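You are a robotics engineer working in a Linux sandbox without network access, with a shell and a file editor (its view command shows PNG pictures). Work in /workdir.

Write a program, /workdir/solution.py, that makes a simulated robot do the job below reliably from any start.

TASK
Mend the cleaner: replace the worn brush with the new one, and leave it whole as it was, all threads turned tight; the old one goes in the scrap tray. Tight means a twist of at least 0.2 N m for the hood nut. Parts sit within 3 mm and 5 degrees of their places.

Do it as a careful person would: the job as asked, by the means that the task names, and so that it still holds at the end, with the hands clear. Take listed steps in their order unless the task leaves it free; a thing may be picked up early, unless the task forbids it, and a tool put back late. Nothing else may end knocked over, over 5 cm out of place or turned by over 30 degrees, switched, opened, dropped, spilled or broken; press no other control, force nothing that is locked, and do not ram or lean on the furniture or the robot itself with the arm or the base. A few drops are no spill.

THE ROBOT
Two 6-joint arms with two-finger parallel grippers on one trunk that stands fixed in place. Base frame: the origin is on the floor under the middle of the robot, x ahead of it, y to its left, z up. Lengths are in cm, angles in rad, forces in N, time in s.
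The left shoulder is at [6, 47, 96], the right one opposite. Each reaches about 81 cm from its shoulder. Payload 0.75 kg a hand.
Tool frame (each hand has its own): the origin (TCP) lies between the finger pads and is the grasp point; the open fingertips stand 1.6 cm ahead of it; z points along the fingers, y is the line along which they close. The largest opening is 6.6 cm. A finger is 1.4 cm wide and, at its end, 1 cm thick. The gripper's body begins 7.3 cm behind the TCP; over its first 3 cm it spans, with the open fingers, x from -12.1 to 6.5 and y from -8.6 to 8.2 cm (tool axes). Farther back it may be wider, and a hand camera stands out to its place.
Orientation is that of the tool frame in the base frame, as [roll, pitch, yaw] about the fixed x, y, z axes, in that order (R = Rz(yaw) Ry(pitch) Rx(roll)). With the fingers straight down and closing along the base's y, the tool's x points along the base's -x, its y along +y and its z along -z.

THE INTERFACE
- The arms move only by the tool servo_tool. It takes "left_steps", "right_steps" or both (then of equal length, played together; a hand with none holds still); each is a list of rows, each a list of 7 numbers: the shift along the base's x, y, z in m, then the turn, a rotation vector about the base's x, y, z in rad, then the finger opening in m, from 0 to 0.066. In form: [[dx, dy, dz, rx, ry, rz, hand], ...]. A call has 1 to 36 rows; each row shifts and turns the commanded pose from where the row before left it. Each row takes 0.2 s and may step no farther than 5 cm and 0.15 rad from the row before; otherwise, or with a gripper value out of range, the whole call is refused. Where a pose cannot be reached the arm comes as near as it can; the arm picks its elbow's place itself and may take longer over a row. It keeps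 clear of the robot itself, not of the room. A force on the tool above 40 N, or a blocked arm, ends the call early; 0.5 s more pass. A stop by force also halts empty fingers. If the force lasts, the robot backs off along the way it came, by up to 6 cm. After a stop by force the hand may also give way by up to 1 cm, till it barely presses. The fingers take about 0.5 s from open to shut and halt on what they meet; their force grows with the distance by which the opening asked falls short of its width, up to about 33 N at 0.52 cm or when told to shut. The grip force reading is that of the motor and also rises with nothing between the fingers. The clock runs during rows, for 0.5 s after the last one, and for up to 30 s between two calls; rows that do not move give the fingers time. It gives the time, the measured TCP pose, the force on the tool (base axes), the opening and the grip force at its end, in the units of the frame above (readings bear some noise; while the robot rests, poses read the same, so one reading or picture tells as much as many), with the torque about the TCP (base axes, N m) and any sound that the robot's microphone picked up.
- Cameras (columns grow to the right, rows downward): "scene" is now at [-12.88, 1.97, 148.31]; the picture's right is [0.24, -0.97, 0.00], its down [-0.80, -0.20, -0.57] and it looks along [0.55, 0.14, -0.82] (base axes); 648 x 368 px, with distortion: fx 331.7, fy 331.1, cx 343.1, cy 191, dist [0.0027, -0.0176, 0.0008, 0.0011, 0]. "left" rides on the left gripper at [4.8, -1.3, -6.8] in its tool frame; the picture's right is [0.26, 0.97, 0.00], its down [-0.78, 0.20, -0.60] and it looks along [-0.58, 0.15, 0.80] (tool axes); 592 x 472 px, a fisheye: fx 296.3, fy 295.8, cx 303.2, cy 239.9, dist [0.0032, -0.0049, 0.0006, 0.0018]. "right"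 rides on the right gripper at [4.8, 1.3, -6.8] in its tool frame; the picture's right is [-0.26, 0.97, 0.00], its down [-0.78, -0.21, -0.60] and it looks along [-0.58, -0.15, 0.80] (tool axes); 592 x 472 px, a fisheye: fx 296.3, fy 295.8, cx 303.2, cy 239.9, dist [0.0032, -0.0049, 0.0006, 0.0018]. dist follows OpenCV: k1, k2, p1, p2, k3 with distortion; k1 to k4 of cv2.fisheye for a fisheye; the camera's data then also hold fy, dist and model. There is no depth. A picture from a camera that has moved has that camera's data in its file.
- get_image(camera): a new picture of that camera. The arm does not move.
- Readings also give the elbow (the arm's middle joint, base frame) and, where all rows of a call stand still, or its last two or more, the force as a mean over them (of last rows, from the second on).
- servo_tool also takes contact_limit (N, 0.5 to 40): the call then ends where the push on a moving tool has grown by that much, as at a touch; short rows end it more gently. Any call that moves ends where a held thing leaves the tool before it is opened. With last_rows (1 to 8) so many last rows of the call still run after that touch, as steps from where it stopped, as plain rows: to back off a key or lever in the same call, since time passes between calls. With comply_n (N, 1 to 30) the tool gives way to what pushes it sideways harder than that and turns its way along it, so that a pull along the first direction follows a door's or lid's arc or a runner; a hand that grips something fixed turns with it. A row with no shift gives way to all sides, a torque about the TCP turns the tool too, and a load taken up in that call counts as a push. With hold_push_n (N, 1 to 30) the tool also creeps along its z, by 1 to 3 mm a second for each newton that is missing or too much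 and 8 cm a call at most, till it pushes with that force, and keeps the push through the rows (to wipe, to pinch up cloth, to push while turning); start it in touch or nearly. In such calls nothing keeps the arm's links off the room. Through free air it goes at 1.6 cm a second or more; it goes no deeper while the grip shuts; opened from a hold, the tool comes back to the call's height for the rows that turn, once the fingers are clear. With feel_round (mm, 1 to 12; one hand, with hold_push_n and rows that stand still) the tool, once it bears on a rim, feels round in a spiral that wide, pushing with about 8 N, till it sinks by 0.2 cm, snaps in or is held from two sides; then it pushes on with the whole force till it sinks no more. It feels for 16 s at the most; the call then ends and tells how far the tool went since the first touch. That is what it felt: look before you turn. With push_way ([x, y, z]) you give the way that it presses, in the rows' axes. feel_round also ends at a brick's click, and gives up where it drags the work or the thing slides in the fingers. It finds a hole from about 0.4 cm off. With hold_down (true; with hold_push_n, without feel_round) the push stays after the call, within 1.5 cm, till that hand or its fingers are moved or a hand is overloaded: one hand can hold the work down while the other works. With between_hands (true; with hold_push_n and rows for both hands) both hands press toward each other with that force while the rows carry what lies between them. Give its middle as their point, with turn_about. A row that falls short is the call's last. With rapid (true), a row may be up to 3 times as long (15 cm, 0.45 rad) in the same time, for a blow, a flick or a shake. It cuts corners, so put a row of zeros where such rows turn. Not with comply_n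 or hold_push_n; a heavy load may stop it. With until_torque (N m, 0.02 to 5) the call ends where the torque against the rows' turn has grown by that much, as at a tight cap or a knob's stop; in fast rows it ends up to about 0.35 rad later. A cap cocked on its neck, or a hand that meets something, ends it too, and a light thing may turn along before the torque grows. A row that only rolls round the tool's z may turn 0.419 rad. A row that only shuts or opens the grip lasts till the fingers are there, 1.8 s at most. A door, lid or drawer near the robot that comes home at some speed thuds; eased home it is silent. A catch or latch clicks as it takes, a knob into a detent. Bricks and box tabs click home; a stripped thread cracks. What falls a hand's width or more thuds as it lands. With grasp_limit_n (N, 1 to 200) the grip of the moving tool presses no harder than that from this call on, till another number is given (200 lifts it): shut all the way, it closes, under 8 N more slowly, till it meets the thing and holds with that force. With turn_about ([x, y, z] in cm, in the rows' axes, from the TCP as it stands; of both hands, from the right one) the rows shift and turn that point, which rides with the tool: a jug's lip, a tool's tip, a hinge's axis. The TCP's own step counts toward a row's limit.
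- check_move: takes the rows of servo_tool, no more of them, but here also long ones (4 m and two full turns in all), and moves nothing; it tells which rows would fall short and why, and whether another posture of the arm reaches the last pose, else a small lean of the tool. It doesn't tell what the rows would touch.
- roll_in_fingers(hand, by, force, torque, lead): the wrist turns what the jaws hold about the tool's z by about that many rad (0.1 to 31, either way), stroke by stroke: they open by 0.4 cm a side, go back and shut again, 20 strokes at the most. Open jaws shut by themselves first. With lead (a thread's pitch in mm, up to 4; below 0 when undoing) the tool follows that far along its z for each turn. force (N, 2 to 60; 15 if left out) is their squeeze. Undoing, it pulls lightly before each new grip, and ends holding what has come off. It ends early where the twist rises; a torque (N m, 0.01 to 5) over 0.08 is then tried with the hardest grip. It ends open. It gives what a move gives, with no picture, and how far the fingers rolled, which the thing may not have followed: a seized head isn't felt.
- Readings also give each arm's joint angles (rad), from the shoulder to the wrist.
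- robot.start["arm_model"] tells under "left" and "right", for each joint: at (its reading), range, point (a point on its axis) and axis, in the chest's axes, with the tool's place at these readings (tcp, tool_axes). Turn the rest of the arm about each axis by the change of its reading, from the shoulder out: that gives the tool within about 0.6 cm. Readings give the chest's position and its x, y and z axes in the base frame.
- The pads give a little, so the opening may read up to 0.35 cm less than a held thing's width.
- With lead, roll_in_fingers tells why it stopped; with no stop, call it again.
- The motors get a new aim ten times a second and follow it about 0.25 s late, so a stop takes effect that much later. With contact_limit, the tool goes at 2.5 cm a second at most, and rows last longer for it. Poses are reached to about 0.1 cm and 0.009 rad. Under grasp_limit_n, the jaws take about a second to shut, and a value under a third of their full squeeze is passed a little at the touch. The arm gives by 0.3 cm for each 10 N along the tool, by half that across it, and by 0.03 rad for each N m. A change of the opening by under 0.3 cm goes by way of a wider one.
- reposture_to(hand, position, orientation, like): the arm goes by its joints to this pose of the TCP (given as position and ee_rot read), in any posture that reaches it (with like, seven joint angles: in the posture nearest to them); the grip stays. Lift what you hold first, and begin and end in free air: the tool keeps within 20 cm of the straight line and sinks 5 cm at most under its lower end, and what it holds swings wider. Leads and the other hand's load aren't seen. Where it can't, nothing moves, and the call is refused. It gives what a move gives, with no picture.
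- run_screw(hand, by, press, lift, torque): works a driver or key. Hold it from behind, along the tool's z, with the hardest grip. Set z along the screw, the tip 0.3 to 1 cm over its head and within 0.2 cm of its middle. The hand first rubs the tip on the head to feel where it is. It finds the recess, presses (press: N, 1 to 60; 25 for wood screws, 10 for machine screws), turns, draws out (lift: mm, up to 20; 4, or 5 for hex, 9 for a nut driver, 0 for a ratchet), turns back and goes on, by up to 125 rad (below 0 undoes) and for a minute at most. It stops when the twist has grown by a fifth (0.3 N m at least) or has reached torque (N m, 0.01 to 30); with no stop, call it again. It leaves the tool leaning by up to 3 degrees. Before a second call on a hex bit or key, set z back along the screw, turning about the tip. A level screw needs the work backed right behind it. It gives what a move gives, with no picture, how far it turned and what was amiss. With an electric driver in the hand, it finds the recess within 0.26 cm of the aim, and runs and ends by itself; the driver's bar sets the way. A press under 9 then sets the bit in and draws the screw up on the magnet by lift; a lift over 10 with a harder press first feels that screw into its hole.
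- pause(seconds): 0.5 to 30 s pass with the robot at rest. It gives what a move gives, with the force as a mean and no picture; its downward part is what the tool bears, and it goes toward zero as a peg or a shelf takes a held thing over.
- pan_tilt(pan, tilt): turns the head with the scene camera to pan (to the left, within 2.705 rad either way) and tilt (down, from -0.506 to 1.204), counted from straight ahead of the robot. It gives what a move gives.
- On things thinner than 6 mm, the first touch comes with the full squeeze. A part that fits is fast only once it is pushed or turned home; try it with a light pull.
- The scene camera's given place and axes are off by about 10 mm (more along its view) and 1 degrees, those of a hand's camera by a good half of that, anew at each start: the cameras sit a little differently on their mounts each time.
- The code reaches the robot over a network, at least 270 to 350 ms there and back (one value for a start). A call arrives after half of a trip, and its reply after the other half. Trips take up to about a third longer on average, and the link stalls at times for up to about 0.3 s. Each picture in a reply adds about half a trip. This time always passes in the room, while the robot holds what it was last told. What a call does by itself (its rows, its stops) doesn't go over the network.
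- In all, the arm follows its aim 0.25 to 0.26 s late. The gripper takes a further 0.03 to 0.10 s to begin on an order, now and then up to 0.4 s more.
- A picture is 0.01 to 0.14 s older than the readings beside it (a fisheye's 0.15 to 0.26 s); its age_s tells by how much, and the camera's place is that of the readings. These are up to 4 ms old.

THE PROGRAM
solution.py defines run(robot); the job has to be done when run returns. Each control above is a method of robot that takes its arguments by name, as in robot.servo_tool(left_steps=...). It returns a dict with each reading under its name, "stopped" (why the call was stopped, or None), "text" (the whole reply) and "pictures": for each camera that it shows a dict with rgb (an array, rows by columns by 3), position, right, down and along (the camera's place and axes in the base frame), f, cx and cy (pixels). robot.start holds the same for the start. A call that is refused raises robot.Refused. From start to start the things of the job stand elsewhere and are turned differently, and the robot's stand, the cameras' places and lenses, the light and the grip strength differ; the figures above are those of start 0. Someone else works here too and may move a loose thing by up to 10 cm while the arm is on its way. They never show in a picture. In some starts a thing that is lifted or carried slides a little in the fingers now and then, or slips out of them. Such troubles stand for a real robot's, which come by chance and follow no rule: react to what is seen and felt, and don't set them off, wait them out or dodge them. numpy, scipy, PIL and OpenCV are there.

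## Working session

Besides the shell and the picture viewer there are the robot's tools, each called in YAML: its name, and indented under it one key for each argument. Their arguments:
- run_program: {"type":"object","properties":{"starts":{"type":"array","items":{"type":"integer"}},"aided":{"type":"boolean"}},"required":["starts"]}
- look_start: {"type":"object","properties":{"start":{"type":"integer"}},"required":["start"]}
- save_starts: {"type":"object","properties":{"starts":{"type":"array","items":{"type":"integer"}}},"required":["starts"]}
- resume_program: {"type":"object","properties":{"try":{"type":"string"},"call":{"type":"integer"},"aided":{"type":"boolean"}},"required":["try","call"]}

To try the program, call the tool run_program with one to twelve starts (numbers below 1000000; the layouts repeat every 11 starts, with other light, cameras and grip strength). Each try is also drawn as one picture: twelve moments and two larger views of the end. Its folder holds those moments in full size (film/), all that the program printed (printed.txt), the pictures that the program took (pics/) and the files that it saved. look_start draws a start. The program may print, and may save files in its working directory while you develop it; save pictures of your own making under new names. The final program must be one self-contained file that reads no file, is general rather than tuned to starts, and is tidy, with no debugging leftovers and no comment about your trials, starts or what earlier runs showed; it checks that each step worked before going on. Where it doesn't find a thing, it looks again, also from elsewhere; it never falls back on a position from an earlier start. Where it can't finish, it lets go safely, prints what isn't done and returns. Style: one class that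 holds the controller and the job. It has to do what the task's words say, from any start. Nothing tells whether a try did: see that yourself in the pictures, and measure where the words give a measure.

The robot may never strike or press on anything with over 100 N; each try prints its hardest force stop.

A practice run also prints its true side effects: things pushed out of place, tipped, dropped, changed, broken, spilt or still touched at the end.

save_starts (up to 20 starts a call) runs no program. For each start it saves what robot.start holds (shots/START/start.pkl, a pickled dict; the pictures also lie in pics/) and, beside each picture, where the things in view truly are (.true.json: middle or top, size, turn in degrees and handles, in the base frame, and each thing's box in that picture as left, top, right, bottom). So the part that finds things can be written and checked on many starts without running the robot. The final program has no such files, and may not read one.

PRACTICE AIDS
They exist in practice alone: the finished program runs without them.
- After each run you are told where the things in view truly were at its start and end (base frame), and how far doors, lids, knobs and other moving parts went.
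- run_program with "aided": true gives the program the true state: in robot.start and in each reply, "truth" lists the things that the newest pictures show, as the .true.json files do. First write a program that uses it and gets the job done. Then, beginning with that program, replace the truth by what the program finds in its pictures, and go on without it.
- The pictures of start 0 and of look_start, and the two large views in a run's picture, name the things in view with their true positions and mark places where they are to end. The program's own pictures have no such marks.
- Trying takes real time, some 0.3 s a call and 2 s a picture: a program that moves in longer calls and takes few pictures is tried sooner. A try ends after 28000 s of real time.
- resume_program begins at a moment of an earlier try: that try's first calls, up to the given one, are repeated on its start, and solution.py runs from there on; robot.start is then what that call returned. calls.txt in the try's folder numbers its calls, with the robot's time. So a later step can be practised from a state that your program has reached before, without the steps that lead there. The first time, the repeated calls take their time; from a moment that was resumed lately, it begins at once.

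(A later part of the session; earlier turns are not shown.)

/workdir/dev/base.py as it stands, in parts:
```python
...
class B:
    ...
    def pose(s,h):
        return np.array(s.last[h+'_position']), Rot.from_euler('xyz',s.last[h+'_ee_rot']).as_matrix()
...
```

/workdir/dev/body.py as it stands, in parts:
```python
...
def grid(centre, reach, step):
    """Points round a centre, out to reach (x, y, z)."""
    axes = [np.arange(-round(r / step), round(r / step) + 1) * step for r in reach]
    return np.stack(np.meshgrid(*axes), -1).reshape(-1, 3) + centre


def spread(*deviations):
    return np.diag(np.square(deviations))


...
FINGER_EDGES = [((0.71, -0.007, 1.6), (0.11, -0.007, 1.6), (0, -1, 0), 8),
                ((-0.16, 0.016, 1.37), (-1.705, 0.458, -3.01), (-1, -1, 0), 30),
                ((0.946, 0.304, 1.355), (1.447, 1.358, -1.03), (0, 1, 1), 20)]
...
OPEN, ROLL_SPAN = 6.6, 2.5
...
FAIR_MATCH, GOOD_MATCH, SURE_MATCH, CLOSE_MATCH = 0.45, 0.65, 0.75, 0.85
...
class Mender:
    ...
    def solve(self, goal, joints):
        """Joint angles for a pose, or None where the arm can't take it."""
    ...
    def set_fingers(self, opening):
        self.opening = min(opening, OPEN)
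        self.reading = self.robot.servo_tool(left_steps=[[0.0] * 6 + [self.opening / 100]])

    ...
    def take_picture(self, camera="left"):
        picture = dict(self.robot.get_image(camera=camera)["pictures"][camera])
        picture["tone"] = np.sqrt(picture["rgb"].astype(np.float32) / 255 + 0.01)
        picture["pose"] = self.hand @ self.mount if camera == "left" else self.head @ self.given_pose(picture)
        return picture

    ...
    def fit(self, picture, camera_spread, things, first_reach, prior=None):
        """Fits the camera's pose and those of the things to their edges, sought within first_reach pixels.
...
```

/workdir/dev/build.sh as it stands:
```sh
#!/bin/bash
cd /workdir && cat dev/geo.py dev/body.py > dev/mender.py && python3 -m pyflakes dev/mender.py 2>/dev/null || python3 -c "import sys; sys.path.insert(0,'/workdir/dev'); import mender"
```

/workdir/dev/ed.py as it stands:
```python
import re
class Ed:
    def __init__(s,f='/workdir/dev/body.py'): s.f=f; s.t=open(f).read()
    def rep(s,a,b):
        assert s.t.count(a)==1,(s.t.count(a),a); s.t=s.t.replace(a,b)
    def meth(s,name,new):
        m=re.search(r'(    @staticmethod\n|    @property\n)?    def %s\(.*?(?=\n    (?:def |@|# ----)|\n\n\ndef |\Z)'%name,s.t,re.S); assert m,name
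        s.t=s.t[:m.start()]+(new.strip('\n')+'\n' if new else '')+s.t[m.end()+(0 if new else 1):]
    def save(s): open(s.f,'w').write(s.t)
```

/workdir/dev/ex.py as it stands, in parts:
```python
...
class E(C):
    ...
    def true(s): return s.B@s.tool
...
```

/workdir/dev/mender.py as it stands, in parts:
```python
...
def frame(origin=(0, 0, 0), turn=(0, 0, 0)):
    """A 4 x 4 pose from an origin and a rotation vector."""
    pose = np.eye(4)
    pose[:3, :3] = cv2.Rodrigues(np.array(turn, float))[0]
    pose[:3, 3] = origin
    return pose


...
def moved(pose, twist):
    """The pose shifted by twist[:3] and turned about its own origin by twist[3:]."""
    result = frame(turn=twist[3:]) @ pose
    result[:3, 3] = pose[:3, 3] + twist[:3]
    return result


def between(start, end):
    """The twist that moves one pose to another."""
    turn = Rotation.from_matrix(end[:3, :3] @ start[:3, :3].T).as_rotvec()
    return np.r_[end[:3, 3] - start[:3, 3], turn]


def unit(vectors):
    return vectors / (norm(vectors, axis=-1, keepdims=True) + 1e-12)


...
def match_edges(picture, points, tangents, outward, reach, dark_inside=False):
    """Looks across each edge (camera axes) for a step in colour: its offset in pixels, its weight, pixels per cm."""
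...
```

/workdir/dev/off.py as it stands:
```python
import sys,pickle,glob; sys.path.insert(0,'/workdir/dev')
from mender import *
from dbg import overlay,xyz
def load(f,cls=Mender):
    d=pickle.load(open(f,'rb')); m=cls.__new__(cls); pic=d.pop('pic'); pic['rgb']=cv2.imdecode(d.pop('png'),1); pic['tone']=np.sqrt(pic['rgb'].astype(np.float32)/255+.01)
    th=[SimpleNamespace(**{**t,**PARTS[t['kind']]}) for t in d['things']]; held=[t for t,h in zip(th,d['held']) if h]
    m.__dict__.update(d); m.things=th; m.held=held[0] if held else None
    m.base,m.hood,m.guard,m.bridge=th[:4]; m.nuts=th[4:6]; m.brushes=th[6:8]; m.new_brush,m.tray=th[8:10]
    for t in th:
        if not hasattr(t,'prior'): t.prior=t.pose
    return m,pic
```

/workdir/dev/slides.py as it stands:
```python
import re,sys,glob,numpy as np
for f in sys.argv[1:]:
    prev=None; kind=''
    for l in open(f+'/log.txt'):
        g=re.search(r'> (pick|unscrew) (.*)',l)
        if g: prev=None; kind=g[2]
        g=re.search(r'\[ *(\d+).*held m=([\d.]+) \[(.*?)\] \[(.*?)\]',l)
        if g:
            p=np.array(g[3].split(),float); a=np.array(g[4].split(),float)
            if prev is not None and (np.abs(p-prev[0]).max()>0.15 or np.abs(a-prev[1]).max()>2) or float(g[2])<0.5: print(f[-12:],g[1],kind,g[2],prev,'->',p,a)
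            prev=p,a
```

View /tmp/m.png

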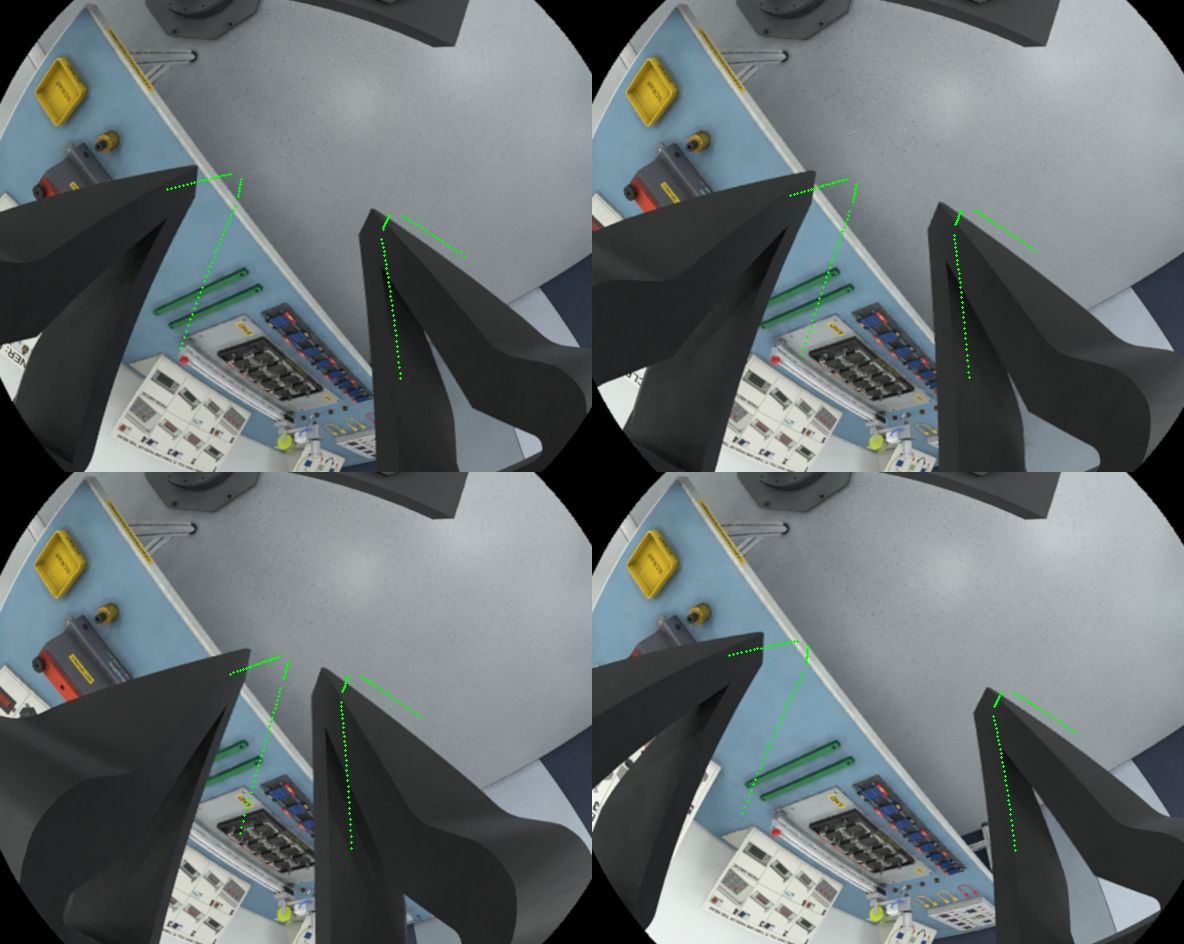

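```bash
cd /workdir/dev; python3 - <<'EOF'
from ed import Ed
e=Ed()
e.meth('calibrate_camera','''
    def calibrate_camera(self):
        """Finds how the camera sits on the hand from the outlines of the fingers at several openings."""
        views, fits = [], []
        for opening in (5.0, 3.5, 2.0, OPEN):
            self.set_fingers(opening)
            edges = []
            for side, (index, (start, end, outward, count)) in product((-1, 1), enumerate(FINGER_EDGES)):
                if side > 0 or index == 2 or opening > (6.0, 3.4)[index]:
                    points = np.linspace(start, end, count) + [0, opening / 2, 0]
                    edges.append(np.c_[points, np.tile([*unit(points[1] - points[0]), *outward], (count, 1))]
                                 * np.tile([1, side, 1], 3))
            views.append((self.take_picture(), *np.split(np.vstack(edges), 3, axis=1)))
        for shift in sorted(grid(0, (2, 2, 2), 1), key=norm):
            fits.append(self.fit_mount(views, frame(shift) @ self.mount))
            if fits[-1][0] > CLOSE_MATCH:
                break
        match, mount = max(fits, key=lambda fit: fit[0])
        if match < GOOD_MATCH:
            raise RuntimeError("the fingers weren't made out in the hand's camera")
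        self.mount = mount
        return match,len(fits)

    def fit_mount(self, views, mount):
        """Fits the camera's pose on the hand to the fingers' edges. Returns the share of them found, and the pose."""
        prior = inv(spread(0.8, 0.8, 0.8, 0.02, 0.02, 0.02))
        for reach in (35, 25, 15, 8, 5, 3, 2, 2):
            normal, pull, found = prior.copy(), prior @ between(mount, self.mount), []
            for picture, points, tangents, outward in views:
                rays, turn = points - mount[:3, 3], mount[:3, :3]
                across = unit(np.cross(tangents, rays))
                across *= np.sign(np.sum(across * outward, 1))[:, None]
                offset, weight, scale = match_edges(picture, rays @ turn, tangents @ turn, across @ turn, reach, True)
                found.append((weight > 0.25) & (np.abs(offset) < 1))
                rows = -np.c_[across, np.cross(rays, across)] * scale[:, None]
                weight = weight / (1 + (offset / max(0.5, reach / 3)) ** 2) / max(0.7, reach / 3) ** 2
                normal += rows.T @ (rows * weight[:, None])
                pull += rows.T @ (weight * offset)
            mount = moved(mount, np.linalg.solve(normal, pull))
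        return np.concatenate(found).mean(), mount
''')
e.save()
EOF
./build.sh; cd ..; time python3 dev/t_cal.py runs/024_* runs/025_* runs/026_* | cut -c1-170
```

```text
s/024_start0 True (np.float64(0.9926829268292683), 1) given [ 4.916 -1.186 -6.689] mount [ 4.967 -1.385 -7.533] d [ 0.051 -0.199 -0.844] [-0.399 -0.896 -0.133]
s/024_start2 True (np.float64(0.9902439024390244), 1) given [ 4.658 -1.161 -6.644] mount [ 4.463 -1.469 -6.868] d [-0.195 -0.308 -0.224] [-0.299 -0.179  0.125]
s/024_start7 True (np.float64(0.9975609756097561), 1) given [ 4.722 -1.238 -6.681] mount [ 5.524 -1.734 -7.637] d [ 0.802 -0.497 -0.956] [-0.24  -0.788 -0.174]
s/024_start8 True (np.float64(0.9878048780487805), 1) given [ 4.499 -1.417 -6.766] mount [ 4.544 -1.701 -6.003] d [ 0.044 -0.284  0.764] [-0.065 -0.15  -0.198]
025_start100 True (np.float64(0.9878048780487805), 1) given [ 4.666 -1.623 -6.727] mount [ 5.531 -1.472 -6.251] d [0.865 0.151 0.476] [ 0.353 -0.611 -0.188]
025_start101 True (np.float64(0.9902439024390244), 1) given [ 4.826 -1.369 -6.583] mount [ 4.327 -1.864 -6.135] d [-0.499 -0.495  0.448] [ 0.107 -0.468  0.275]
025_start102 True (np.float64(0.9975609756097561), 1) given [ 4.576 -1.419 -6.758] mount [ 4.245 -1.95  -6.057] d [-0.331 -0.531  0.701] [ 0.08  -0.341  0.271]
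025_start103 True (np.float64(1.0), 1) given [ 4.396 -0.916 -6.677] mount [ 5.336 -1.235 -8.134] d [ 0.939 -0.319 -1.457] [ 0.293 -0.66  -0.391]
025_start104 True (np.float64(0.9804878048780488), 1) given [ 4.866 -1.239 -6.791] mount [ 5.306 -1.865 -7.458] d [ 0.44  -0.626 -0.667] [-0.468 -0.6   -0.229]
025_start105 True (np.float64(0.9853658536585366), 1) given [ 4.663 -1.125 -6.709] mount [ 4.991 -1.504 -6.461] d [ 0.328 -0.379  0.249] [-0.475 -0.011 -0.449]
025_start106 True (np.float64(0.9829268292682927), 1) given [ 4.724 -1.345 -6.713] mount [ 4.964 -0.947 -6.335] d [0.24  0.399 0.378] [-0.296 -0.318 -0.446]
025_start107 True (np.float64(0.9951219512195122), 1) given [ 4.864 -1.193 -6.769] mount [ 4.697 -1.365 -6.392] d [-0.167 -0.171  0.376] [-0.75  -0.457 -0.203]
025_start108 True (np.float64(0.9804878048780488), 1) given [ 4.648 -1.178 -6.836] mount [ 5.72  -1.03  -6.443] d [1.072 0.148 0.393] [-0.043 -0.268  0.067]
025_start109 True (np.float64(0.9780487804878049), 1) given [ 4.765 -1.281 -6.719] mount [ 4.296 -1.444 -4.972] d [-0.469 -0.163  1.747] [-0.153 -0.824 -0.318]
025_start110 True (np.float64(0.9780487804878049), 1) given [ 4.708 -1.4   -6.909] mount [ 5.109 -1.865 -7.658] d [ 0.401 -0.465 -0.749] [ 0.071 -0.893 -0.377]
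025_start111 True (np.float64(0.9780487804878049), 1) given [ 4.783 -1.261 -6.828] mount [ 5.687 -1.666 -6.831] d [ 0.904 -0.405 -0.003] [ 0.383 -0.254  0.266]
026_start112 True (np.float64(0.9951219512195122), 1) given [ 5.032 -1.13  -6.517] mount [ 4.875 -1.497 -6.952] d [-0.156 -0.367 -0.435] [-0.542 -0.839 -0.243]
026_start113 True (np.float64(0.9975609756097561), 1) given [ 4.877 -1.41  -6.742] mount [ 4.777 -1.216 -6.602] d [-0.1    0.194  0.14 ] [-0.392 -0.102 -0.054]
026_start114 True (np.float64(0.9975609756097561), 1) given [ 4.632 -1.192 -6.64 ] mount [ 4.144 -1.603 -6.87 ] d [-0.488 -0.411 -0.23 ] [ 0.124 -0.583  0.184]
026_start115 True (np.float64(0.9878048780487805), 1) given [ 4.632 -1.389 -6.798] mount [ 4.676 -1.564 -6.702] d [ 0.044 -0.175  0.095] [-0.845 -1.003 -0.357]
026_start116 True (np.float64(1.0), 1) given [ 4.726 -1.096 -6.69 ] mount [ 4.409 -0.905 -6.674] d [-0.316  0.191  0.016] [-0.375 -0.246  0.129]
026_start117 True (np.float64(0.9853658536585366), 1) given [ 4.908 -1.211 -6.612] mount [ 5.952 -1.957 -7.513] d [ 1.044 -0.746 -0.901] [-0.141 -1.605 -0.135]
026_start118 True (np.float64(0.9951219512195122), 1) given [ 4.72  -1.377 -6.714] mount [ 4.925 -1.176 -6.824] d [ 0.205  0.201 -0.111] [-0.578 -0.877 -0.268]
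026_start119 True (np.float64(0.9975609756097561), 1) given [ 4.756 -1.343 -6.746] mount [ 4.622 -1.595 -7.633] d [-0.134 -0.252 -0.886] [ 0.35  -0.487  0.12 ]
026_start120 True (np.float64(0.9853658536585366), 1) given [ 4.844 -1.104 -6.75 ] mount [ 4.575 -1.297 -6.41 ] d [-0.269 -0.193  0.339] [-0.28  -0.929 -0.611]
026_start121 True (np.float64(0.9926829268292683), 1) given [ 4.937 -1.206 -6.721] mount [ 5.67  -1.592 -6.434] d [ 0.733 -0.386  0.288] [ 0.257 -0.587 -0.804]
026_start122 True (np.float64(0.9902439024390244), 7) given [ 4.865 -1.589 -6.632] mount [ 4.478 -0.563 -5.638] d [-0.388  1.026  0.994] [-0.25  -0.146 -1.051]
026_start123 True (np.float64(0.9902439024390244), 1) given [ 4.786 -1.171 -6.87 ] mount [ 4.583 -0.665 -6.898] d [-0.203  0.506 -0.029] [ 0.577 -0.665  0.098]
real	0m5.146s
user	0m4.592s
sys	0m0.424s
```

```bash
cd /workdir; dev/sl 026_start114 276 310 230; echo; grep -n "isn't in" runs/026_start116/log.txt
```

```text
[276 591.4] move 3 [-1.32 0. 11.2 180. 0.03] err [-0.03 0.13 -0.57] F [5.4 -5.3 -1.7] gap 3.07
[277 593.7] move 3 [-1.32 0. 11.2 180. 0.03] err [-0.02 0.01 0.01] F [6.5 -6.1 0. ] gap 3.07
[278 596.3] move 4 [-1.32 0. 9.45 180. 0.03] err [-0.03 0.05 -0.25] F [-2.3 1.4 -1.9] gap 3.07
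[279 598.5] move 3 [-1.32 0. 9.45 180. 0.03] err [-0.03 0.05 -0.25] F [-2.4 2.2 -1.1] gap 3.07
[280 600.7] move 3 [-1.32 0. 9.45 180. 0.03] err [-0.02 -0.04 -0.02] F [7. -5.4 -0.2] gap 3.07
[281 600.7] TRUE worn brush [(-1.7, -0.0, 6.7, 0.0, 1)]
[281 602.0] fingers 0 {} 1.45 32.8 [-1.34 -0.02 9.46 -179.93 0.05]
[282 604.6] DROP worn brush after 7.1 at [-1.67 -0.03 12.56 -0.17 1.66]
[283 605.8] fingers 0 {} 0.0 25.5 [-1.48 0.28 19.25 179.92 2.26]
[283 605.8] push 9 [-1.37 0.24 19.66 -179.92 2.87] err [-0.12 0.04 -0.4 ] F [12.9 -11. 0. ] gap 0.0
[283 605.8] MISHAP the worn brush left the fingers
[285 608.1] fingers 1.6 {} 1.59 0.1 [-1.49 0.39 18.83 179.91 1.85]
[286 609.5] fingers 6.6 {} 6.63 0.1 [-1.54 0.41 19.36 179.91 1.97]
[286 609.5] > retrace worn brush
[287 612.1] move 4 [-1.38 0.02 16.2 -180. 0.78] err [-0.01 0.06 0.04] F [7.2 -5.6 0.3] gap 6.63
[288 612.1] TRUE hood nut [(2.12, 7.5, 0.7, -37.0, 0), (16.05, 13.65, 0.7, 58.0, 0)]
[288 612.1] look m=0.75 hand [-1.35 0.11 16.17 179.98 0.52] corr [0.04 0.04 -0.07] 0.2deg
[288 612.1] try worn brush cleaner m=0.81 [-1.7 -0.02 4.4 -0. 0.02]
[288 612.1] > pick worn brush
[289 614.1] fingers 3.1 {} 3.08 0.0 [-1.36 0.15 16.05 179.98 0.4 ]
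[290 616.8] move 3 [-1.38 0.02 16.2 -180. 0.78] err [0.03 0.04 -0.15] F [12. -9.8 1.7] gap 3.08
[291 619.2] move 4 [-1.38 0. 11.8 -180. 0. ] err [-0.05 0.05 -0.05] F [-4.9 5.4 -1.7] gap 3.08
[292 619.2] TRUE hood nut [(2.12, 7.5, 0.7, -37.0, 0)]
[292 619.2] look m=0.78 hand [-1.44 0. 11.81 179.9 0.13] corr [-0.02 -0.05 0.06] 0.1deg
[293 622.1] move 3 [-1.34 -0.03 11.2 180. 0.03] err [0.01 -0.02 -0.19] F [-1.9 1.5 -1.6] gap 3.08
[294 622.1] TRUE worn brush [(-1.7, -0.0, 6.7, -1.0, 1)]
[294 624.7] move 4 [-1.34 -0.03 9.45 180. 0.03] err [-0.01 0.25 -0.69] F [0.4 0.1 -3.5] gap 3.08
[295 624.7] TRUE worn brush [(-1.77, -0.07, 6.7, -1.0, 0)]
[295 626.9] move 3 [-1.34 -0.03 9.45 180. 0.03] err [0.01 0.06 -0.12] F [-5.1 4.6 -2.6] gap 3.08
[296 626.9] TRUE worn brush [(-1.7, -0.0, 6.7, -1.0, 0)]
[296 628.1] fingers 0 {} 1.43 33.2 [-1.33 0.02 9.39 -180. 0.16]
[297 631.6] push 9 [-1.36 0.27 19.59 -179.99 2.76] err [-0. 0.04 0.18] F [-5.6 3.9 -2.9] gap 1.43
[298 631.6] look m=0.78 hand [-1.39 0.31 19.74 179.95 2.8 ] corr [-0.03 -0.01 -0.03] 0.0deg held m=0.75 [0.31 0.01 5.09] [0.13 0.35] at [-1.68 0.07 14.66 -0.04 3.16]
[298 631.6] > scrap worn brush
[298 631.6] > find tray
[299 635.6] move 8 [-17.49 6.75 19.69 -179.73 0.51] err [0.06 -0.08 0.18] F [0. 0.6 -1.3] gap 1.43
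[300 635.6] TRUE hood nut [(2.12, 7.5, 0.7, -37.0, 0), (16.05, 13.65, 0.7, 58.0, 0)]
[300 635.6] look m=0.50 hand [-17.44 6.67 19.87 -179.81 0.49] corr [0. 0. 0.] 0.0deg held m=0.72 [0.32 0.01 5.06] [0.3 0.33] at [-17.8 6.69 14.82 0.19 0.33]
[300 635.6] spot tray True m=0.79 [-17.72 6.89 -0.33 179.87 0.2 ]
[300 635.6] > put_down tray
[301 638.9] move 3 [-17.35 6.84 19.66 179.87 0.61] err [0.04 0.05 -0.14] F [3.9 -5.8 0. ] gap 1.43
[302 641.9] move 7 [-17.35 6.84 8.62 179.87 0.61] err [-0.01 -0.02 -0.08] F [5.4 -8.4 -0.4] gap 1.43
[303 641.9] look m=0.50 hand [-17.36 6.83 8.55 179.79 0.4 ] corr [0. 0. 0.] 0.0deg held m=0.87 [0.31 0.01 5.08] [0.35 0.27] at [-17.7 6.85 3.47 -0.21 0.07]
[303 641.9] spot tray True m=0.94 [-17.66 6.9 -0.27 -179.72 0.17]
[304 646.3] push 9 [-17.36 6.85 4.74 179.87 0.62] err [-0.09 -0.09 0.53] F [0.5 -0.2 3.5] gap 1.43
[306 648.7] fingers 3.1 {} 3.15 0.1 [-17.44 6.82 5.28 179.64 0.74]
[307 652.4] push 10 [-17.44 6.82 16.2 179.64 0.74] err [-0.05 -0.03 0.08] F [6.2 -8.9 1.3] gap 3.15
[308 652.4] look m=0.50 hand [-17.44 6.89 16.19 179.53 0.75] corr [0.05 0.1 -0.09] 0.2deg
[308 652.4] spot tray True m=0.93 [-17.73 7.02 -0.47 -179.87 0.26]
[308 652.4] spot worn brush True m=0.79 [-17.82 6.97 0.09 -0.36 0.02]
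[308 652.4] == step 8
[308 652.4] > pick brush
[309 654.2] fingers 3.1 {} 3.15 0.0 [-17.43 6.95 16.13 179.53 0.78]
[309 654.2] > find brush
[310 657.6] move 7 [-5.72 9.49 16.2 -150. 0.11] err [-0.06 -0.07 0.29] F [4.8 -4.7 1.1] gap 3.15

384:[ 272  595.9] MISHAP the worn brush isn't in the tray
```

```bash
cd /workdir; grep -n "MISHAP\|DROP\|!!" runs/026_start114/log.txt | cut -c1-160; cat runs/026_start114/printed.txt | head; echo; dev/sl 026_start116 255 280 230
```

```text
288:[ 208  450.4]   !! servo_tool None ['heard: thud']
289:[ 208  453.6]   DROP hood after 11.9 at [ 0.52 -0.11 15.91  0.07  5.4 ]
292:[ 209  455.2] MISHAP the hood left the fingers
378:[ 265  570.0]   !! servo_tool stopped in row 10 (left hand): the held thing left the tool; the commanded pose is now the measured one []
380:[ 265  572.8] MISHAP the worn brush left the fingers
402:[ 282  604.6]   DROP worn brush after 7.1 at [-1.67 -0.03 12.56 -0.17  1.66]
405:[ 283  605.8] MISHAP the worn brush left the fingers
491:[ 341  722.0]   DROP bridge after 23.7 at [-8.45  8.36 14.68 -0.09  1.04]
494:[ 342  723.2] MISHAP the bridge left the fingers
528:[ 355  758.1] MISHAP the bridge has moved
551:[ 364  780.0] MISHAP the bridge has moved
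687:[ 406  930.9] MISHAP the bridge wasn't found
865:[ 456 1131.5] MISHAP the bridge wasn't found
mishap the hood left the fingers
mishap the worn brush left the fingers
mishap the worn brush left the fingers
mishap the bridge left the fingers
mishap the bridge has moved
mishap the bridge has moved
mishap the bridge wasn't found
mishap the bridge wasn't found
FAILED at step 9 RuntimeError("the bridge wasn't found")
calls 456 t 1131.5 real 1619 cpu 200

[255 561.5] move 12 [-1.38 -0.07 16.2 180. 0.01] err [-0.05 -0. 0.01] F [-2. 1.2 -2.1] gap 3.14
[256 564.0] move 4 [-1.38 -0.07 11.81 -180. 0.01] err [0.1 -0.01 -0.08] F [-6.9 4.8 -1.4] gap 3.14
[257 564.0] look m=0.88 hand [-1.29 -0.1 11.68 179.9 0.06] corr [0. -0.02 -0.05] 0.0deg
[258 567.1] move 3 [-1.4 0.01 11.21 180. 0.04] err [0.04 -0.24 0.34] F [0.6 0.8 2.1] gap 3.14
[259 569.7] move 4 [-1.4 0.01 9.46 180. 0.04] err [-0.02 0.03 0.04] F [-2.7 1.1 -0.9] gap 3.14
[260 569.7] TRUE worn brush [(-1.7, -0.0, 6.7, 0.0, 1)]
[260 570.9] fingers 0 {} 1.47 33.4 [-1.43 0.1 9.5 179.98 0.09]
[261 574.5] push 9 [-1.43 0.1 19.7 179.98 0.09] err [0.08 0.17 -0.28] F [-0.9 0. -2.8] gap 1.46
[262 574.5] look m=0.89 hand [-1.39 0.27 19.38 -179.77 0.38] corr [-0.03 0. -0.04] 0.1deg held m=0.81 [0.4 0.02 5.12] [-0.22 0.11] at [-1.79 0.32 14.26 0.25 0.37]
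[262 574.5] > scrap worn brush
[262 574.5] > find tray
[263 578.7] move 8 [-17.49 7.16 19.73 179.27 0.27] err [-0.13 -0.12 -0.09] F [-1.3 1. -2.6] gap 1.46
[264 578.7] look m=0.50 hand [-17.59 7.07 19.62 179.57 0.21] corr [0.03 0.03 -0.03] 0.1deg held m=0.83 [0.41 -0. 5. ] [0.47 0.26] at [-18.02 7.08 14.62 -0.42 0.32]
[264 578.7] spot tray True m=0.94 [-18.08 7.08 -0.32 -89.94 0.41]
[264 578.7] > put_down tray
[265 581.8] move 3 [-17.59 7.05 19.6 -179.95 0.93] err [0.09 0.16 0.04] F [-0.7 1.3 -0.5] gap 1.46
[266 585.0] move 7 [-17.59 7.05 8.58 -179.95 0.93] err [0.04 0.15 -0.19] F [-0.3 0. -2.6] gap 1.46
[267 585.0] look m=0.50 hand [-17.55 7.2 8.39 -179.71 1.32] corr [0. 0. 0.] 0.0deg held m=0.66 [0.42 0. 5.04] [-0.03 0.09] at [-18.06 7.27 3.35 0.31 1.3 ]
[267 585.0] spot tray True m=0.89 [-18.19 7.11 -0.41 -90.12 0.36]
[268 589.5] push 9 [-17.63 7.06 4.72 -179.96 0.4 ] err [-0.03 -0.19 0.76] F [-3.8 5.4 13.9] gap 1.46
[270 592.0] fingers 3.1 {} 3.05 0.1 [-17.55 6.86 5.58 -179.68 0.65]
[271 595.9] push 10 [-17.55 6.86 16.2 -179.68 0.65] err [0.13 -0.01 0.06] F [2.5 -2.4 -0.4] gap 3.05
[272 595.9] look m=0.59 hand [-17.4 6.96 16.17 -179.36 0.61] corr [0.02 0.1 -0.09] 0.3deg
[272 595.9] spot tray True m=0.94 [-18.03 6.95 -0.34 -89.94 0.35]
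[272 595.9] try worn brush bench m=0.54 [-18.13 6.81 0.07 0.31 0.05]
[272 595.9] search 0.00 None 0.0s
[272 595.9] search 0.61 [30.8 12.4 0. 0.31 0. ] 0.2s
[272 595.9] try worn brush bench m=0.57 [30.94 12.32 0. 0.31 0.02]
[272 595.9] spot worn brush True m=0.57 [30.94 12.32 0. 0.31 0.02]
[272 595.9] MISHAP the worn brush isn't in the tray
[274 599.6] fingers 3.1 {} 3.05 0.1 [-17.4 6.97 16.2 -179.3 0.56]
[274 599.6] > pick worn brush
[275 600.7] fingers 3.1 {} 3.05 0.0 [-17.4 6.93 16.2 -179.36 0.66]
[275 600.7] > find worn brush
[276 600.7] TRUE long panel board [(68.02, 12.45, 0.7, 0.0, 0)]
[276 607.5] move 24 [31.29 12.32 16.2 -179.69 0.02] err [-0.1 0.03 0.15] F [-0.6 0.2 -0.3] gap 3.05
[277 607.5] look m=0.50 hand [31.19 12.36 16.35 -179.55 0.19] corr [0. 0. 0.] 0.0deg
[277 607.5] try worn brush bench m=0.18 [30.81 11.98 0. 0.3 0.05]
[277 607.5] search 0.34 [30.44 13.07 0. 0.31 0. ] 0.0s
[277 607.5] search 0.31 [30.4 13.2 0. 0.31 0. ] 0.1s
[277 607.5] spot worn brush False m=0.18 [30.94 12.32 0. 0.31 0.02]
[277 607.5] > scene_view
[278 611.6] move 7 [20. 9. 22. -180. 0.] err [0.01 0.02 -0.08] F [-4.9 0.1 -2.2] gap 3.05
[279 611.6] fitc m=0.90 [-57.26 31.3 75.45]
[279 611.6] try worn brush bench m=0.57 [31.18 12.74 0.01 0.3 0.03]
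[279 611.6] search 0.48 [31.52 12.74 0. 0.31 0. ] 0.0s
[279 611.6] try worn brush bench m=0.74 [31.44 12.99 -0. 0.31 0.01]
[279 611.6] search 0.49 [31.6 12.8 0. 0.31 0. ] 0.2s
[279 611.6] try worn brush bench m=0.72 [31.47 13.04 -0. 0.31 0.01]
[279 611.6] spot worn brush True m=0.74 [31.44 12.99 -0. 0.31 0.01]
[280 616.3] move 7 [31.79 12.99 16.2 -179.69 0.01] err [0.09 0. -0.35] F [15.4 2.2 0. ] gap 3.05
```

```bash
cd /workdir; dev/sl 026_start114 258 276 230; grep -n "^265\|^ *26[3-8]" runs/026_start114/calls.txt | cut -c1-300; dev/sl 025_start110 0 999 | grep -B8 -A3 "left the tool" | head -40
```

```text
[258 556.0] fingers 3.1 {} 3.14 0.1 [0.07 6.05 17.81 88.11 0.56]
[259 560.9] move 15 [-1.38 -0.04 16.2 -180. 0.98] err [-0.03 -0.06 0.14] F [-6.4 5.4 -1.4] gap 3.14
[260 563.4] move 4 [-1.38 -0.06 11.81 -180. 0.01] err [0.04 0.03 0.17] F [-11.2 8.9 -1. ] gap 3.14
[261 563.4] TRUE hood nut [(2.12, 7.5, 0.7, -37.0, 0)]
[261 563.4] look m=0.80 hand [-1.34 -0.1 12.06 179.99 0.1 ] corr [-0. -0.07 0.08] 0.2deg
[262 566.3] move 3 [-1.37 0.01 11.2 -180. 0.04] err [0.02 0. -0.21] F [8.1 -6.8 -1.1] gap 3.14
[263 568.8] move 4 [-1.37 0.01 9.45 -180. 0.04] err [0.02 0.06 -0.15] F [-5.3 4.6 -3.2] gap 3.14
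[264 568.8] TRUE worn brush [(-1.77, 0.07, 6.7, 0.0, 0)]
[264 570.0] fingers 0 {} 1.46 32.5 [-1.36 0.07 9.3 179.96 0.3 ]
[265 570.0] !! servo_tool stopped in row 10 (left hand): the held thing left the tool; the commanded pose is now the measured one []
[265 572.8] push 9 [-1.38 0.31 19.5 179.97 2.54] err [-0.03 -0.08 -1.07] F [1.7 -3.2 3.7] gap 0.0
[265 572.8] MISHAP the worn brush left the fingers
[267 575.2] fingers 1.6 {} 1.61 0.0 [-1.37 0.24 18.25 179.63 1.76]
[268 576.7] fingers 6.6 {} 6.55 0.1 [-1.34 0.3 18.1 179.63 1.59]
[268 576.7] > retrace worn brush
[269 578.9] move 3 [-1.38 0.02 16.2 -180. 0.79] err [0.06 0.06 -1.12] F [10.4 -10.5 0.4] gap 6.55
[270 578.9] TRUE hood nut [(2.12, 7.5, 0.7, -37.0, 0), (16.05, 13.65, 0.7, 58.0, 0)]
[270 578.9] look m=0.76 hand [-1.35 0.11 15.02 -179.87 0.32] corr [-0.03 0.03 -0.06] 0.1deg
[270 578.9] try worn brush cleaner m=0.77 [-1.67 0.01 4.4 0. 0.03]
[270 578.9] > pick worn brush
[271 580.9] fingers 3.1 {} 3.07 0.1 [-1.35 0.09 15.26 -179.87 0.21]
[272 583.5] push 3 [-1.35 0.11 16.2 -179.87 0.55] err [-0. 0.01 -0.1 ] F [13.5 -10. 1.9] gap 3.07
[273 585.7] move 3 [-1.38 0.02 16.2 -180. 0.8 ] err [0.04 0. 0.11] F [9.6 -7.8 2.4] gap 3.07
[274 588.2] move 4 [-1.38 0. 11.8 180. 0. ] err [-0.03 -0.11 0.57] F [-14.6 12.5 -0.9] gap 3.07
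[275 588.2] TRUE hood nut [(2.12, 7.5, 0.7, -37.0, 0)]
[275 588.2] look m=0.81 hand [-1.41 -0.07 12.3 179.89 0.31] corr [-0.01 0.03 -0.07] 0.1deg
[276 591.4] move 3 [-1.32 0. 11.2 180. 0.03] err [-0.03 0.13 -0.57] F [5.4 -5.3 -1.7] gap 3.07
263:263 568.8 s servo_tool
264:264 570.0 s servo_tool
265:265 572.8 s servo_tool
266:266 574.0 s servo_tool
267:267 575.2 s servo_tool
268:268 576.7 s servo_tool
[192 419.6] fingers 6.800000000000001 {} 6.61 0.0 [18.39 6.88 16.03 -179.73 0.53]
[193 423.1] move 9 [0.35 0. 16.2 -180. 0. ] err [-0.06 -0.01 -0.24] F [-3.8 1.4 -3.5] gap 6.61
[194 425.6] move 4 [0.35 0. 13.2 -180. 0. ] err [-0.01 -0.03 0.14] F [8.1 -4.5 -0.5] gap 6.61
[195 425.6] look m=0.74 hand [0.29 -0.04 13.29 -179.97 0.27] corr [-0.04 -0. -0.05] 0.2deg
[196 428.6] move 3 [0.36 -0.01 12.59 179.92 0.03] err [-0.11 -0.01 0.07] F [-7.3 4.5 -2.4] gap 6.61
[197 431.1] move 4 [0.36 -0.01 9.89 179.92 0.03] err [-0.12 0.02 -0.02] F [-7.7 4.3 -2.6] gap 6.61
[198 431.1] TRUE brush hood [(0.0, -0.0, 7.4, 0.0, 0)]
[198 432.8] fingers 0 {} 5.15 33.1 [0.32 -0.01 9.87 -179.94 0.12]
[199 432.8] !! servo_tool stopped in row 10 (left hand): the held thing left the tool; the commanded pose is now the measured one []
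[199 435.6] push 9 [0.32 -0.01 20.18 -179.94 0.12] err [-0.03 -0.01 -2.04] F [6.7 -4.7 2.3] gap 0.0
[199 435.6] MISHAP the hood left the fingers
[201 438.6] fingers 1.6 {} 1.57 0.1 [0.32 -0. 18.08 -180. 0.27]
```

```bash
cd /workdir; for r in runs/024_* runs/025_*; do echo -n "$r: "; awk '/> tighten/{n=0;t=1} t&&/fingers 0 /{n++} /== step/{if(t)printf "%d ",n; t=0} /> unscrew/{u=1;m=0} u&&/fingers 0 /{m++} u&&/pull True/{printf "u%d ",m;u=0}' $r/log.txt; echo; done; python3 dev/slides.py runs/024_* runs/025_* runs/026_* | cut -c1-200 | head -60
```

```text
runs/024_start0: 
runs/024_start2: 7 7 
runs/024_start7: 7 7 
runs/024_start8: 7 7 
runs/025_start100: u8 u8 7 7 
runs/025_start101: u8 u8 7 7 
runs/025_start102: u8 u8 7 7 
runs/025_start103: u8 u8 7 7 
runs/025_start104: u8 u8 
runs/025_start105: u8 u8 7 7 
runs/025_start106: u8 u8 7 8 
runs/025_start107: u8 u8 7 7 
runs/025_start108: u8 u8 7 7 
runs/025_start109: u8 u8 7 8 
runs/025_start110: u8 u8 
runs/025_start111: 
s/024_start7 282 brush 0.75 (array([ 0.34, -0.04,  5.12]), array([0.29, 0.5 ])) -> [0.3  0.02 5.32] [-0.62  0.43]
s/024_start7 291 brush 0.80 (array([ 0.33, -0.01,  5.17]), array([0.01, 0.34])) -> [ 0.39 -0.02  4.98] [0.46 0.01]
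s/024_start7 492 nut 0.91 (array([0.1 , 0.03, 2.01]), array([-5.29,  0.33])) -> [0.12 0.02 2.  ] [-7.32 -0.04]
s/024_start7 500 nut 0.79 (array([0.12, 0.02, 2.01]), array([-7.28, -0.02])) -> [0.22 0.   1.86] [-4.73 -0.24]
s/024_start7 508 nut 0.63 (array([ 0.22, -0.  ,  1.85]), array([-4.45, -0.25])) -> [ 0.32 -0.01  1.93] [-1.12 -0.37]
s/024_start8 344 hood 0.48 (array([0.41, 0.01, 5.67]), array([-0.01, -0.28, -0.01])) -> [0.4  0.01 5.69] [ 0.07 -0.32  0.12]
025_start100 192 guard 0.82 (array([0.38, 0.  , 1.67]), array([ 0.5 , -0.44,  0.45])) -> [ 0.37 -0.    1.9 ] [ 0.5  -1.48  0.11]
025_start100 215 hood 0.61 (array([0.36, 0.  , 5.31]), array([ 0.08, -0.21, -0.07])) -> [ 0.35 -0.02  5.79] [ 0.24 -1.24  0.04]
025_start100 274 brush 0.81 (array([ 0.36, -0.02,  5.02]), array([0.47, 0.12])) -> [0.32 0.03 5.22] [-0.9   0.37]
025_start100 282 brush 0.72 (array([0.34, 0.03, 5.2 ]), array([-0.94,  0.44])) -> [0.38 0.   5.05] [0.08 0.07]
025_start100 502 nut 0.88 (array([0.  , 0.02, 2.17]), array([-0.87,  0.31])) -> [0.22 0.02 2.14] [-0.2   0.01]
025_start101 287 brush 0.87 (array([-1.54,  0.02,  4.83]), array([27.81,  0.15])) -> [-1.51  0.    4.68] [28.09 -0.13]
025_start102 252 worn brush 0.76 (array([0.23, 0.04, 5.04]), array([-0.02,  0.27])) -> [0.27 0.02 4.89] [ 0.52 -0.16]
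025_start102 488 nut 0.91 (array([0.02, 0.03, 2.11]), array([-0.95,  0.38])) -> [-0.15  0.03  2.09] [-1.73  0.39]
025_start105 242 worn brush 0.69 (array([0.26, 0.04, 5.1 ]), array([-0.58,  0.07])) -> [0.33 0.03 4.86] [ 0.56 -0.2 ]
025_start105 275 brush 0.74 (array([0.38, 0.06, 5.34]), array([-1.23,  0.16])) -> [0.43 0.02 5.15] [-0.39 -0.39]
025_start106 286 brush 0.88 (array([0.29, 0.04, 5.1 ]), array([-0.9 , -0.04])) -> [0.36 0.01 4.89] [ 0.09 -0.25]
025_start106 419 nut 0.94 (array([0.  , 0.01, 2.08]), array([-1.37,  0.3 ])) -> [0.16 0.01 2.08] [-1.31  0.24]
025_start107 205 hood 0.68 (array([-0.03, -0.02,  5.56]), array([-0.31, -2.38, -0.57])) -> [0.31 0.01 5.29] [-0.   -0.38 -0.07]
025_start107 340 hood 0.65 (array([ 0.3 , -0.  ,  5.67]), array([0.13, 0.03, 0.  ])) -> [ 0.46 -0.01  5.64] [ 0.27 -0.5   0.03]
025_start108 272 brush 0.80 (array([0.32, 0.01, 4.9 ]), array([ 0.28, -0.02])) -> [0.26 0.02 5.09] [-0.74  0.11]
025_start108 290 brush 0.75 (array([ 0.25, -0.  ,  5.1 ]), array([0.22, 0.68])) -> [0.32 0.02 4.92] [ 0.26 -0.33]
025_start109 177 nut 0.67 (array([-0.36,  0.01,  2.21]), array([5.64, 3.92])) -> [-0.18  0.01  2.09] [3.35 3.84]
025_start109 286 brush 0.76 (array([0.43, 0.04, 5.24]), array([-0.91,  0.25])) -> [0.47 0.01 5.09] [ 0.04 -0.21]
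025_start109 493 nut 0.71 (array([0.12, 0.  , 2.25]), array([-1.54,  0.15])) -> [ 0.05 -0.    2.25] [0.59 0.12]
026_start114 323 brush 0.80 (array([0.19, 0.02, 5.32]), array([-0.37,  0.76])) -> [0.21 0.01 5.12] [ 1.   -0.01]
026_start114 326 brush 0.67 (array([0.21, 0.01, 5.12]), array([ 1.  , -0.01])) -> [ 0.26 -0.03  4.92] [1.03 0.18]
026_start115 176 nut 0.68 (array([-0.03, -0.  ,  2.19]), array([2.74, 3.28])) -> [ 0.   -0.    2.43] [2.27 3.22]
026_start123 119 nut 0.92 (array([0.12, 0.02, 2.28]), array([-1.96,  0.5 ])) -> [0.11 0.01 2.25] [0.24 0.28]
```

```bash
cd /workdir; tail -42 runs/025_start100/log.txt | sed 's/dq \[[^]]*\]//; s/  */ /g; s/\[ /[/g' | cut -c1-170
```

```text
[552 1166.0] roll -2.5 {'until_torque': 0.14} ->-2.492 [5.69 0.13 13.34 -41.65 1.1 ] twist 0.08 gap 2.4
[554 1168.5] fingers 4.1 {} 4.09 0.1 [5.69 0.14 13.37 -41.88 1.04]
[555 1170.7] move 3 [5.68 0.15 13.77 -41.87 1.52] err [-0.02 -0.01 -0.4 ] F [16.9 -11.1 0.4] gap 4.09
[556 1174.3] roll 2.5 {} ->2.491 [5.92 0.13 14.03 -115.99 1.93] twist -0.04 gap 4.09
[557 1174.3] look m=0.93 hand [5.9 0.13 14.06 -116.02 1.94] corr [-0.02 -0. 0.03] 0.0deg
[558 1177.5] move 3 [5.64 0.08 13.47 -115.85 1.86] err [-0.12 -0.05 0.11] F [7.5 -4.6 1.3] gap 4.09
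[559 1177.5] TRUE hood nut [(5.52, -0.0, 12.0, -133.0, 0), (-5.66, -0.0, 11.9, 36.0, 0)]
[559 1178.7] fingers 0 {} 2.36 33.0 [5.63 0.08 13.52 -115.87 1.91]
[560 1178.7] TRUE hood nut [(5.52, -0.0, 11.9, -58.0, 0), (-5.66, -0.0, 11.9, 36.0, 0)]
[560 1184.8] roll -2.5 {'until_torque': 0.14} ->-2.496 [5.67 0.11 13.51 -41.9 1.39] twist 0.03 gap 2.37
[562 1187.2] fingers 4.1 {} 4.04 0.0 [5.67 0.11 13.6 -42.01 1.33]
[563 1189.7] move 3 [5.67 0.12 14. -42.01 1.73] err [0.03 0.05 0.1 ] F [-2.5 1.5 -1.7] gap 4.04
[564 1193.3] roll 2.5 {} ->2.496 [5.78 0.27 13.63 -115.84 1.54] twist 0.02 gap 4.04
[565 1193.3] look m=0.87 hand [5.78 0.28 13.58 -115.84 1.5 ] corr [-0. 0.01 -0.05] 0.0deg
[566 1196.3] move 3 [5.64 0.08 13.39 -115.84 1.82] err [-0.01 -0.02 -0.16] F [4.8 -2.1 -0.3] gap 4.04
[567 1197.5] fingers 0 {} 2.4 33.7 [5.63 0.06 13.23 -115.87 2.04]
[568 1197.5] !! servo_tool stopped in row 17 (left hand): the torque grew by the amount asked; the commanded pose is now the measured one []
[568 1197.5] TRUE hood nut [(5.52, -0.0, 11.9, 125.0, 0), (-5.66, -0.0, 11.9, 36.0, 0)]
[568 1202.2] roll -2.5 {'until_torque': 0.14} ->-0.590 [5.65 0.12 13.2 67.5 1.25] twist -0.19 gap 2.41
[568 1202.2] > turn_tight
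[569 1203.4] roll -0.63 {} ->-0.585 [5.64 0.14 13.17 67.79 1.2 ] twist 0.11 gap 2.41
[570 1203.4] TRUE hood nut [(5.52, -0.0, 11.9, 123.0, 0), (-5.66, -0.0, 11.9, 36.0, 0)]
[570 1204.6] roll -0.67 {} ->-0.621 [5.61 0.12 13.29 65.73 1.34] twist 0.22 gap 2.41
[571 1204.6] TRUE hood nut [(5.52, -0.0, 11.9, 122.0, 0), (-5.66, -0.0, 11.9, 36.0, 0)]
[571 1205.8] roll -0.7100000000000001 {} ->-0.656 [5.57 0.11 13.29 63.73 1.39] twist 0.28 gap 2.41
[572 1205.8] TRUE hood nut [(5.52, -0.0, 11.9, 120.0, 0), (-5.66, -0.0, 11.9, 36.0, 0)]
[572 1207.1] roll -0.7500000000000001 {} ->-0.691 [5.57 0.11 13.29 61.73 1.39] twist 0.30 gap 2.41
[573 1207.1] TRUE hood nut [(5.52, -0.0, 11.9, 117.0, 0), (-5.66, -0.0, 11.9, 36.0, 0)]
[573 1208.3] roll -0.7900000000000001 {} ->-0.733 [5.56 0.15 13.2 59.32 1.23] twist 0.30 gap 2.41
[574 1208.3] TRUE hood nut [(5.52, -0.0, 11.9, 115.0, 0), (-5.66, -0.0, 11.9, 36.0, 0)]
[574 1209.5] roll -0.8300000000000002 {} ->-0.770 [5.56 0.12 13.21 57.2 1.23] twist 0.35 gap 2.41
[575 1209.5] TRUE hood nut [(5.52, -0.0, 11.9, 113.0, 0), (-5.66, -0.0, 11.9, 36.0, 0)]
[575 1210.8] roll -0.8700000000000002 {} ->-0.806 [5.56 0.14 13.24 55.14 1.18] twist 0.36 gap 2.41
[577 1213.2] fingers 4.1 {} 4.11 0.0 [5.6 0.13 13.18 56.5 1.13]
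[578 1215.8] push 5 [5.59 0.16 16.2 56.48 2.98] err [-0.06 0.11 -0.2 ] F [-9.8 6.2 -3.2] gap 4.11
[578 1215.8] == step 16
[578 1215.8] > scene_view
[579 1215.8] TRUE red-ended solar panel [(51.27, 12.52, 1.5, -92.0, 0), (57.91, 12.52, 1.5, -90.0, 0)]
[579 1220.5] move 15 [20. 9. 22. 180. 0.] err [0.08 0.19 -0.55] F [-4.7 1.4 -4.2] gap 4.11
[580 1220.5] TRUE red-ended solar panel [(44.48, 12.52, 1.5, 90.0, 0), (51.27, 12.52, 1.5, -92.0, 0), (57.91, 12.52, 1.5, -90.0, 0)]
[580 1220.5] fitc m=0.74 [-54.94 34.71 75.67]
[581 1223.7] == step 17
```

```bash
cd /workdir; ls shots | head -30 | tr '\n' ' '; python3 - <<'EOF'
import json,glob
for s in range(11):
    out={}
    for f in glob.glob(f'shots/{s}/**/*.true.json',recursive=True):
        d=json.load(open(f))
        for t in (d if isinstance(d,list) else d.get('things',d)):
            if 'scrap' in t['name']: out[t['name']]={k:v for k,v in t.items() if k not in('name','box')}
    print(s,out)
EOF
grep -h "spot tray True" runs/025_*/log.txt | awk '{print $(NF-2)}' | head -0; for r in runs/025_*; do echo $r $(grep -h "spot tray True" $r/log.txt | tail -1 | cut -c14-) $(grep -h "spot worn" $r/log.txt | tail -1| cut -c14-); done
```

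```text
0 1 10 2 3 4 5 6 7 8 9 0 {'scrap': {'top': [34.3, 11.0, 74.4], 'size': [8.4, 8.4], 'yaw': -135.0}, 'scrap tray': {'centre': [34.3, 11.0, 75.2], 'size': [9.0, 9.0, 2.5], 'yaw': -135.0, 'tilt': 0, 'foot_top_z': [74.0, 76.5]}}
1 {'scrap': {'top': [34.3, 3.9, 74.4], 'size': [8.4, 8.4], 'yaw': -135.0}, 'scrap tray': {'centre': [34.3, 3.9, 75.2], 'size': [9.0, 9.0, 2.5], 'yaw': -135.0, 'tilt': 0, 'foot_top_z': [74.0, 76.5]}}
2 {'scrap': {'top': [42.9, -0.5, 74.6], 'size': [8.4, 8.4], 'yaw': 5.0}, 'scrap tray': {'centre': [42.9, -0.5, 75.5], 'size': [9.0, 9.0, 2.5], 'yaw': 5.0, 'tilt': 3, 'foot_top_z': [74.0, 76.9]}}
3 {'scrap': {'top': [41.5, 9.4, 74.8], 'size': [8.4, 8.4], 'yaw': 154.0}, 'scrap tray': {'centre': [41.5, 9.3, 75.6], 'size': [9.0, 9.0, 2.5], 'yaw': 154.0, 'tilt': 5, 'foot_top_z': [74.0, 77.2]}}
4 {'scrap': {'top': [34.3, 3.9, 74.4], 'size': [8.4, 8.4], 'yaw': -135.0}, 'scrap tray': {'centre': [34.3, 3.9, 75.2], 'size': [9.0, 9.0, 2.5], 'yaw': -135.0, 'tilt': 0, 'foot_top_z': [74.0, 76.5]}}
5 {'scrap': {'top': [34.3, 3.9, 74.4], 'size': [8.4, 8.4], 'yaw': -135.0}, 'scrap tray': {'centre': [34.3, 3.9, 75.2], 'size': [9.0, 9.0, 2.5], 'yaw': -135.0, 'tilt': 0, 'foot_top_z': [74.0, 76.5]}}
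6 {'scrap': {'top': [30.8, 14.5, 74.4], 'size': [8.4, 8.4], 'yaw': -135.0}, 'scrap tray': {'centre': [30.8, 14.5, 75.2], 'size': [9.0, 9.0, 2.5], 'yaw': -135.0, 'tilt': 0, 'foot_top_z': [74.0, 76.5]}}
7 {'scrap': {'top': [42.2, 9.4, 74.6], 'size': [8.4, 8.4], 'yaw': -134.0}, 'scrap tray': {'centre': [42.2, 9.4, 75.5], 'size': [9.0, 9.0, 2.5], 'yaw': -134.0, 'tilt': 3, 'foot_top_z': [74.0, 76.9]}}
8 {'scrap': {'top': [52.9, -0.6, 74.4], 'size': [8.4, 8.4], 'yaw': 110.0}, 'scrap tray': {'centre': [52.9, -0.6, 75.2], 'size': [9.0, 9.0, 2.5], 'yaw': 110.0, 'tilt': 0, 'foot_top_z': [74.0, 76.5]}}
9 {'scrap': {'top': [34.3, 11.0, 74.4], 'size': [8.4, 8.4], 'yaw': -135.0}, 'scrap tray': {'centre': [34.3, 11.0, 75.2], 'size': [9.0, 9.0, 2.5], 'yaw': -135.0, 'tilt': 0, 'foot_top_z': [74.0, 76.5]}}
10 {'scrap': {'top': [44.3, 6.0, 74.6], 'size': [8.4, 8.4], 'yaw': -162.0}, 'scrap tray': {'centre': [44.3, 6.0, 75.5], 'size': [9.0, 9.0, 2.5], 'yaw': -162.0, 'tilt': 3, 'foot_top_z': [74.0, 76.9]}}
runs/025_start100 spot tray True m=0.84 [-17.96 6.91 -0.41 -90.03 0.4 ]
runs/025_start101 spot tray True m=0.91 [-14.99 -2.33 -0.09 49.89 0.29]
runs/025_start102 spot tray True m=0.76 [-13.64 0.38 -0.02 -71.31 0.29]
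runs/025_start103 spot tray True m=0.62 [-18.07 6.99 -0.09 -89.88 0.05]
runs/025_start104 spot tray True m=0.94 [-17.82 6.79 -0.41 -88.93 0.57]
runs/025_start105 spot tray True m=0.81 [-17.94 6.86 -0.21 -90.06 0.01]
runs/025_start106 spot tray True m=0.91 [-13.2 5.28 -0.18 1.18 0.04]
runs/025_start107 spot tray True m=0.92 [-7.87 -9.04 0.06 65.14 0.07]
runs/025_start108 spot tray True m=0.87 [-17.69 6.92 -0.34 -90.26 0.42]
runs/025_start109 spot tray True m=0.86 [-14.42 1.49 -0.08 -27.31 0.03]
runs/025_start110 spot tray True m=0.83 [-17.87 6.96 -0.08 -89.36 0.14]
runs/025_start111 spot tray True m=0.97 [-18.19 7.18 -0.03 0.33 0.04]
```

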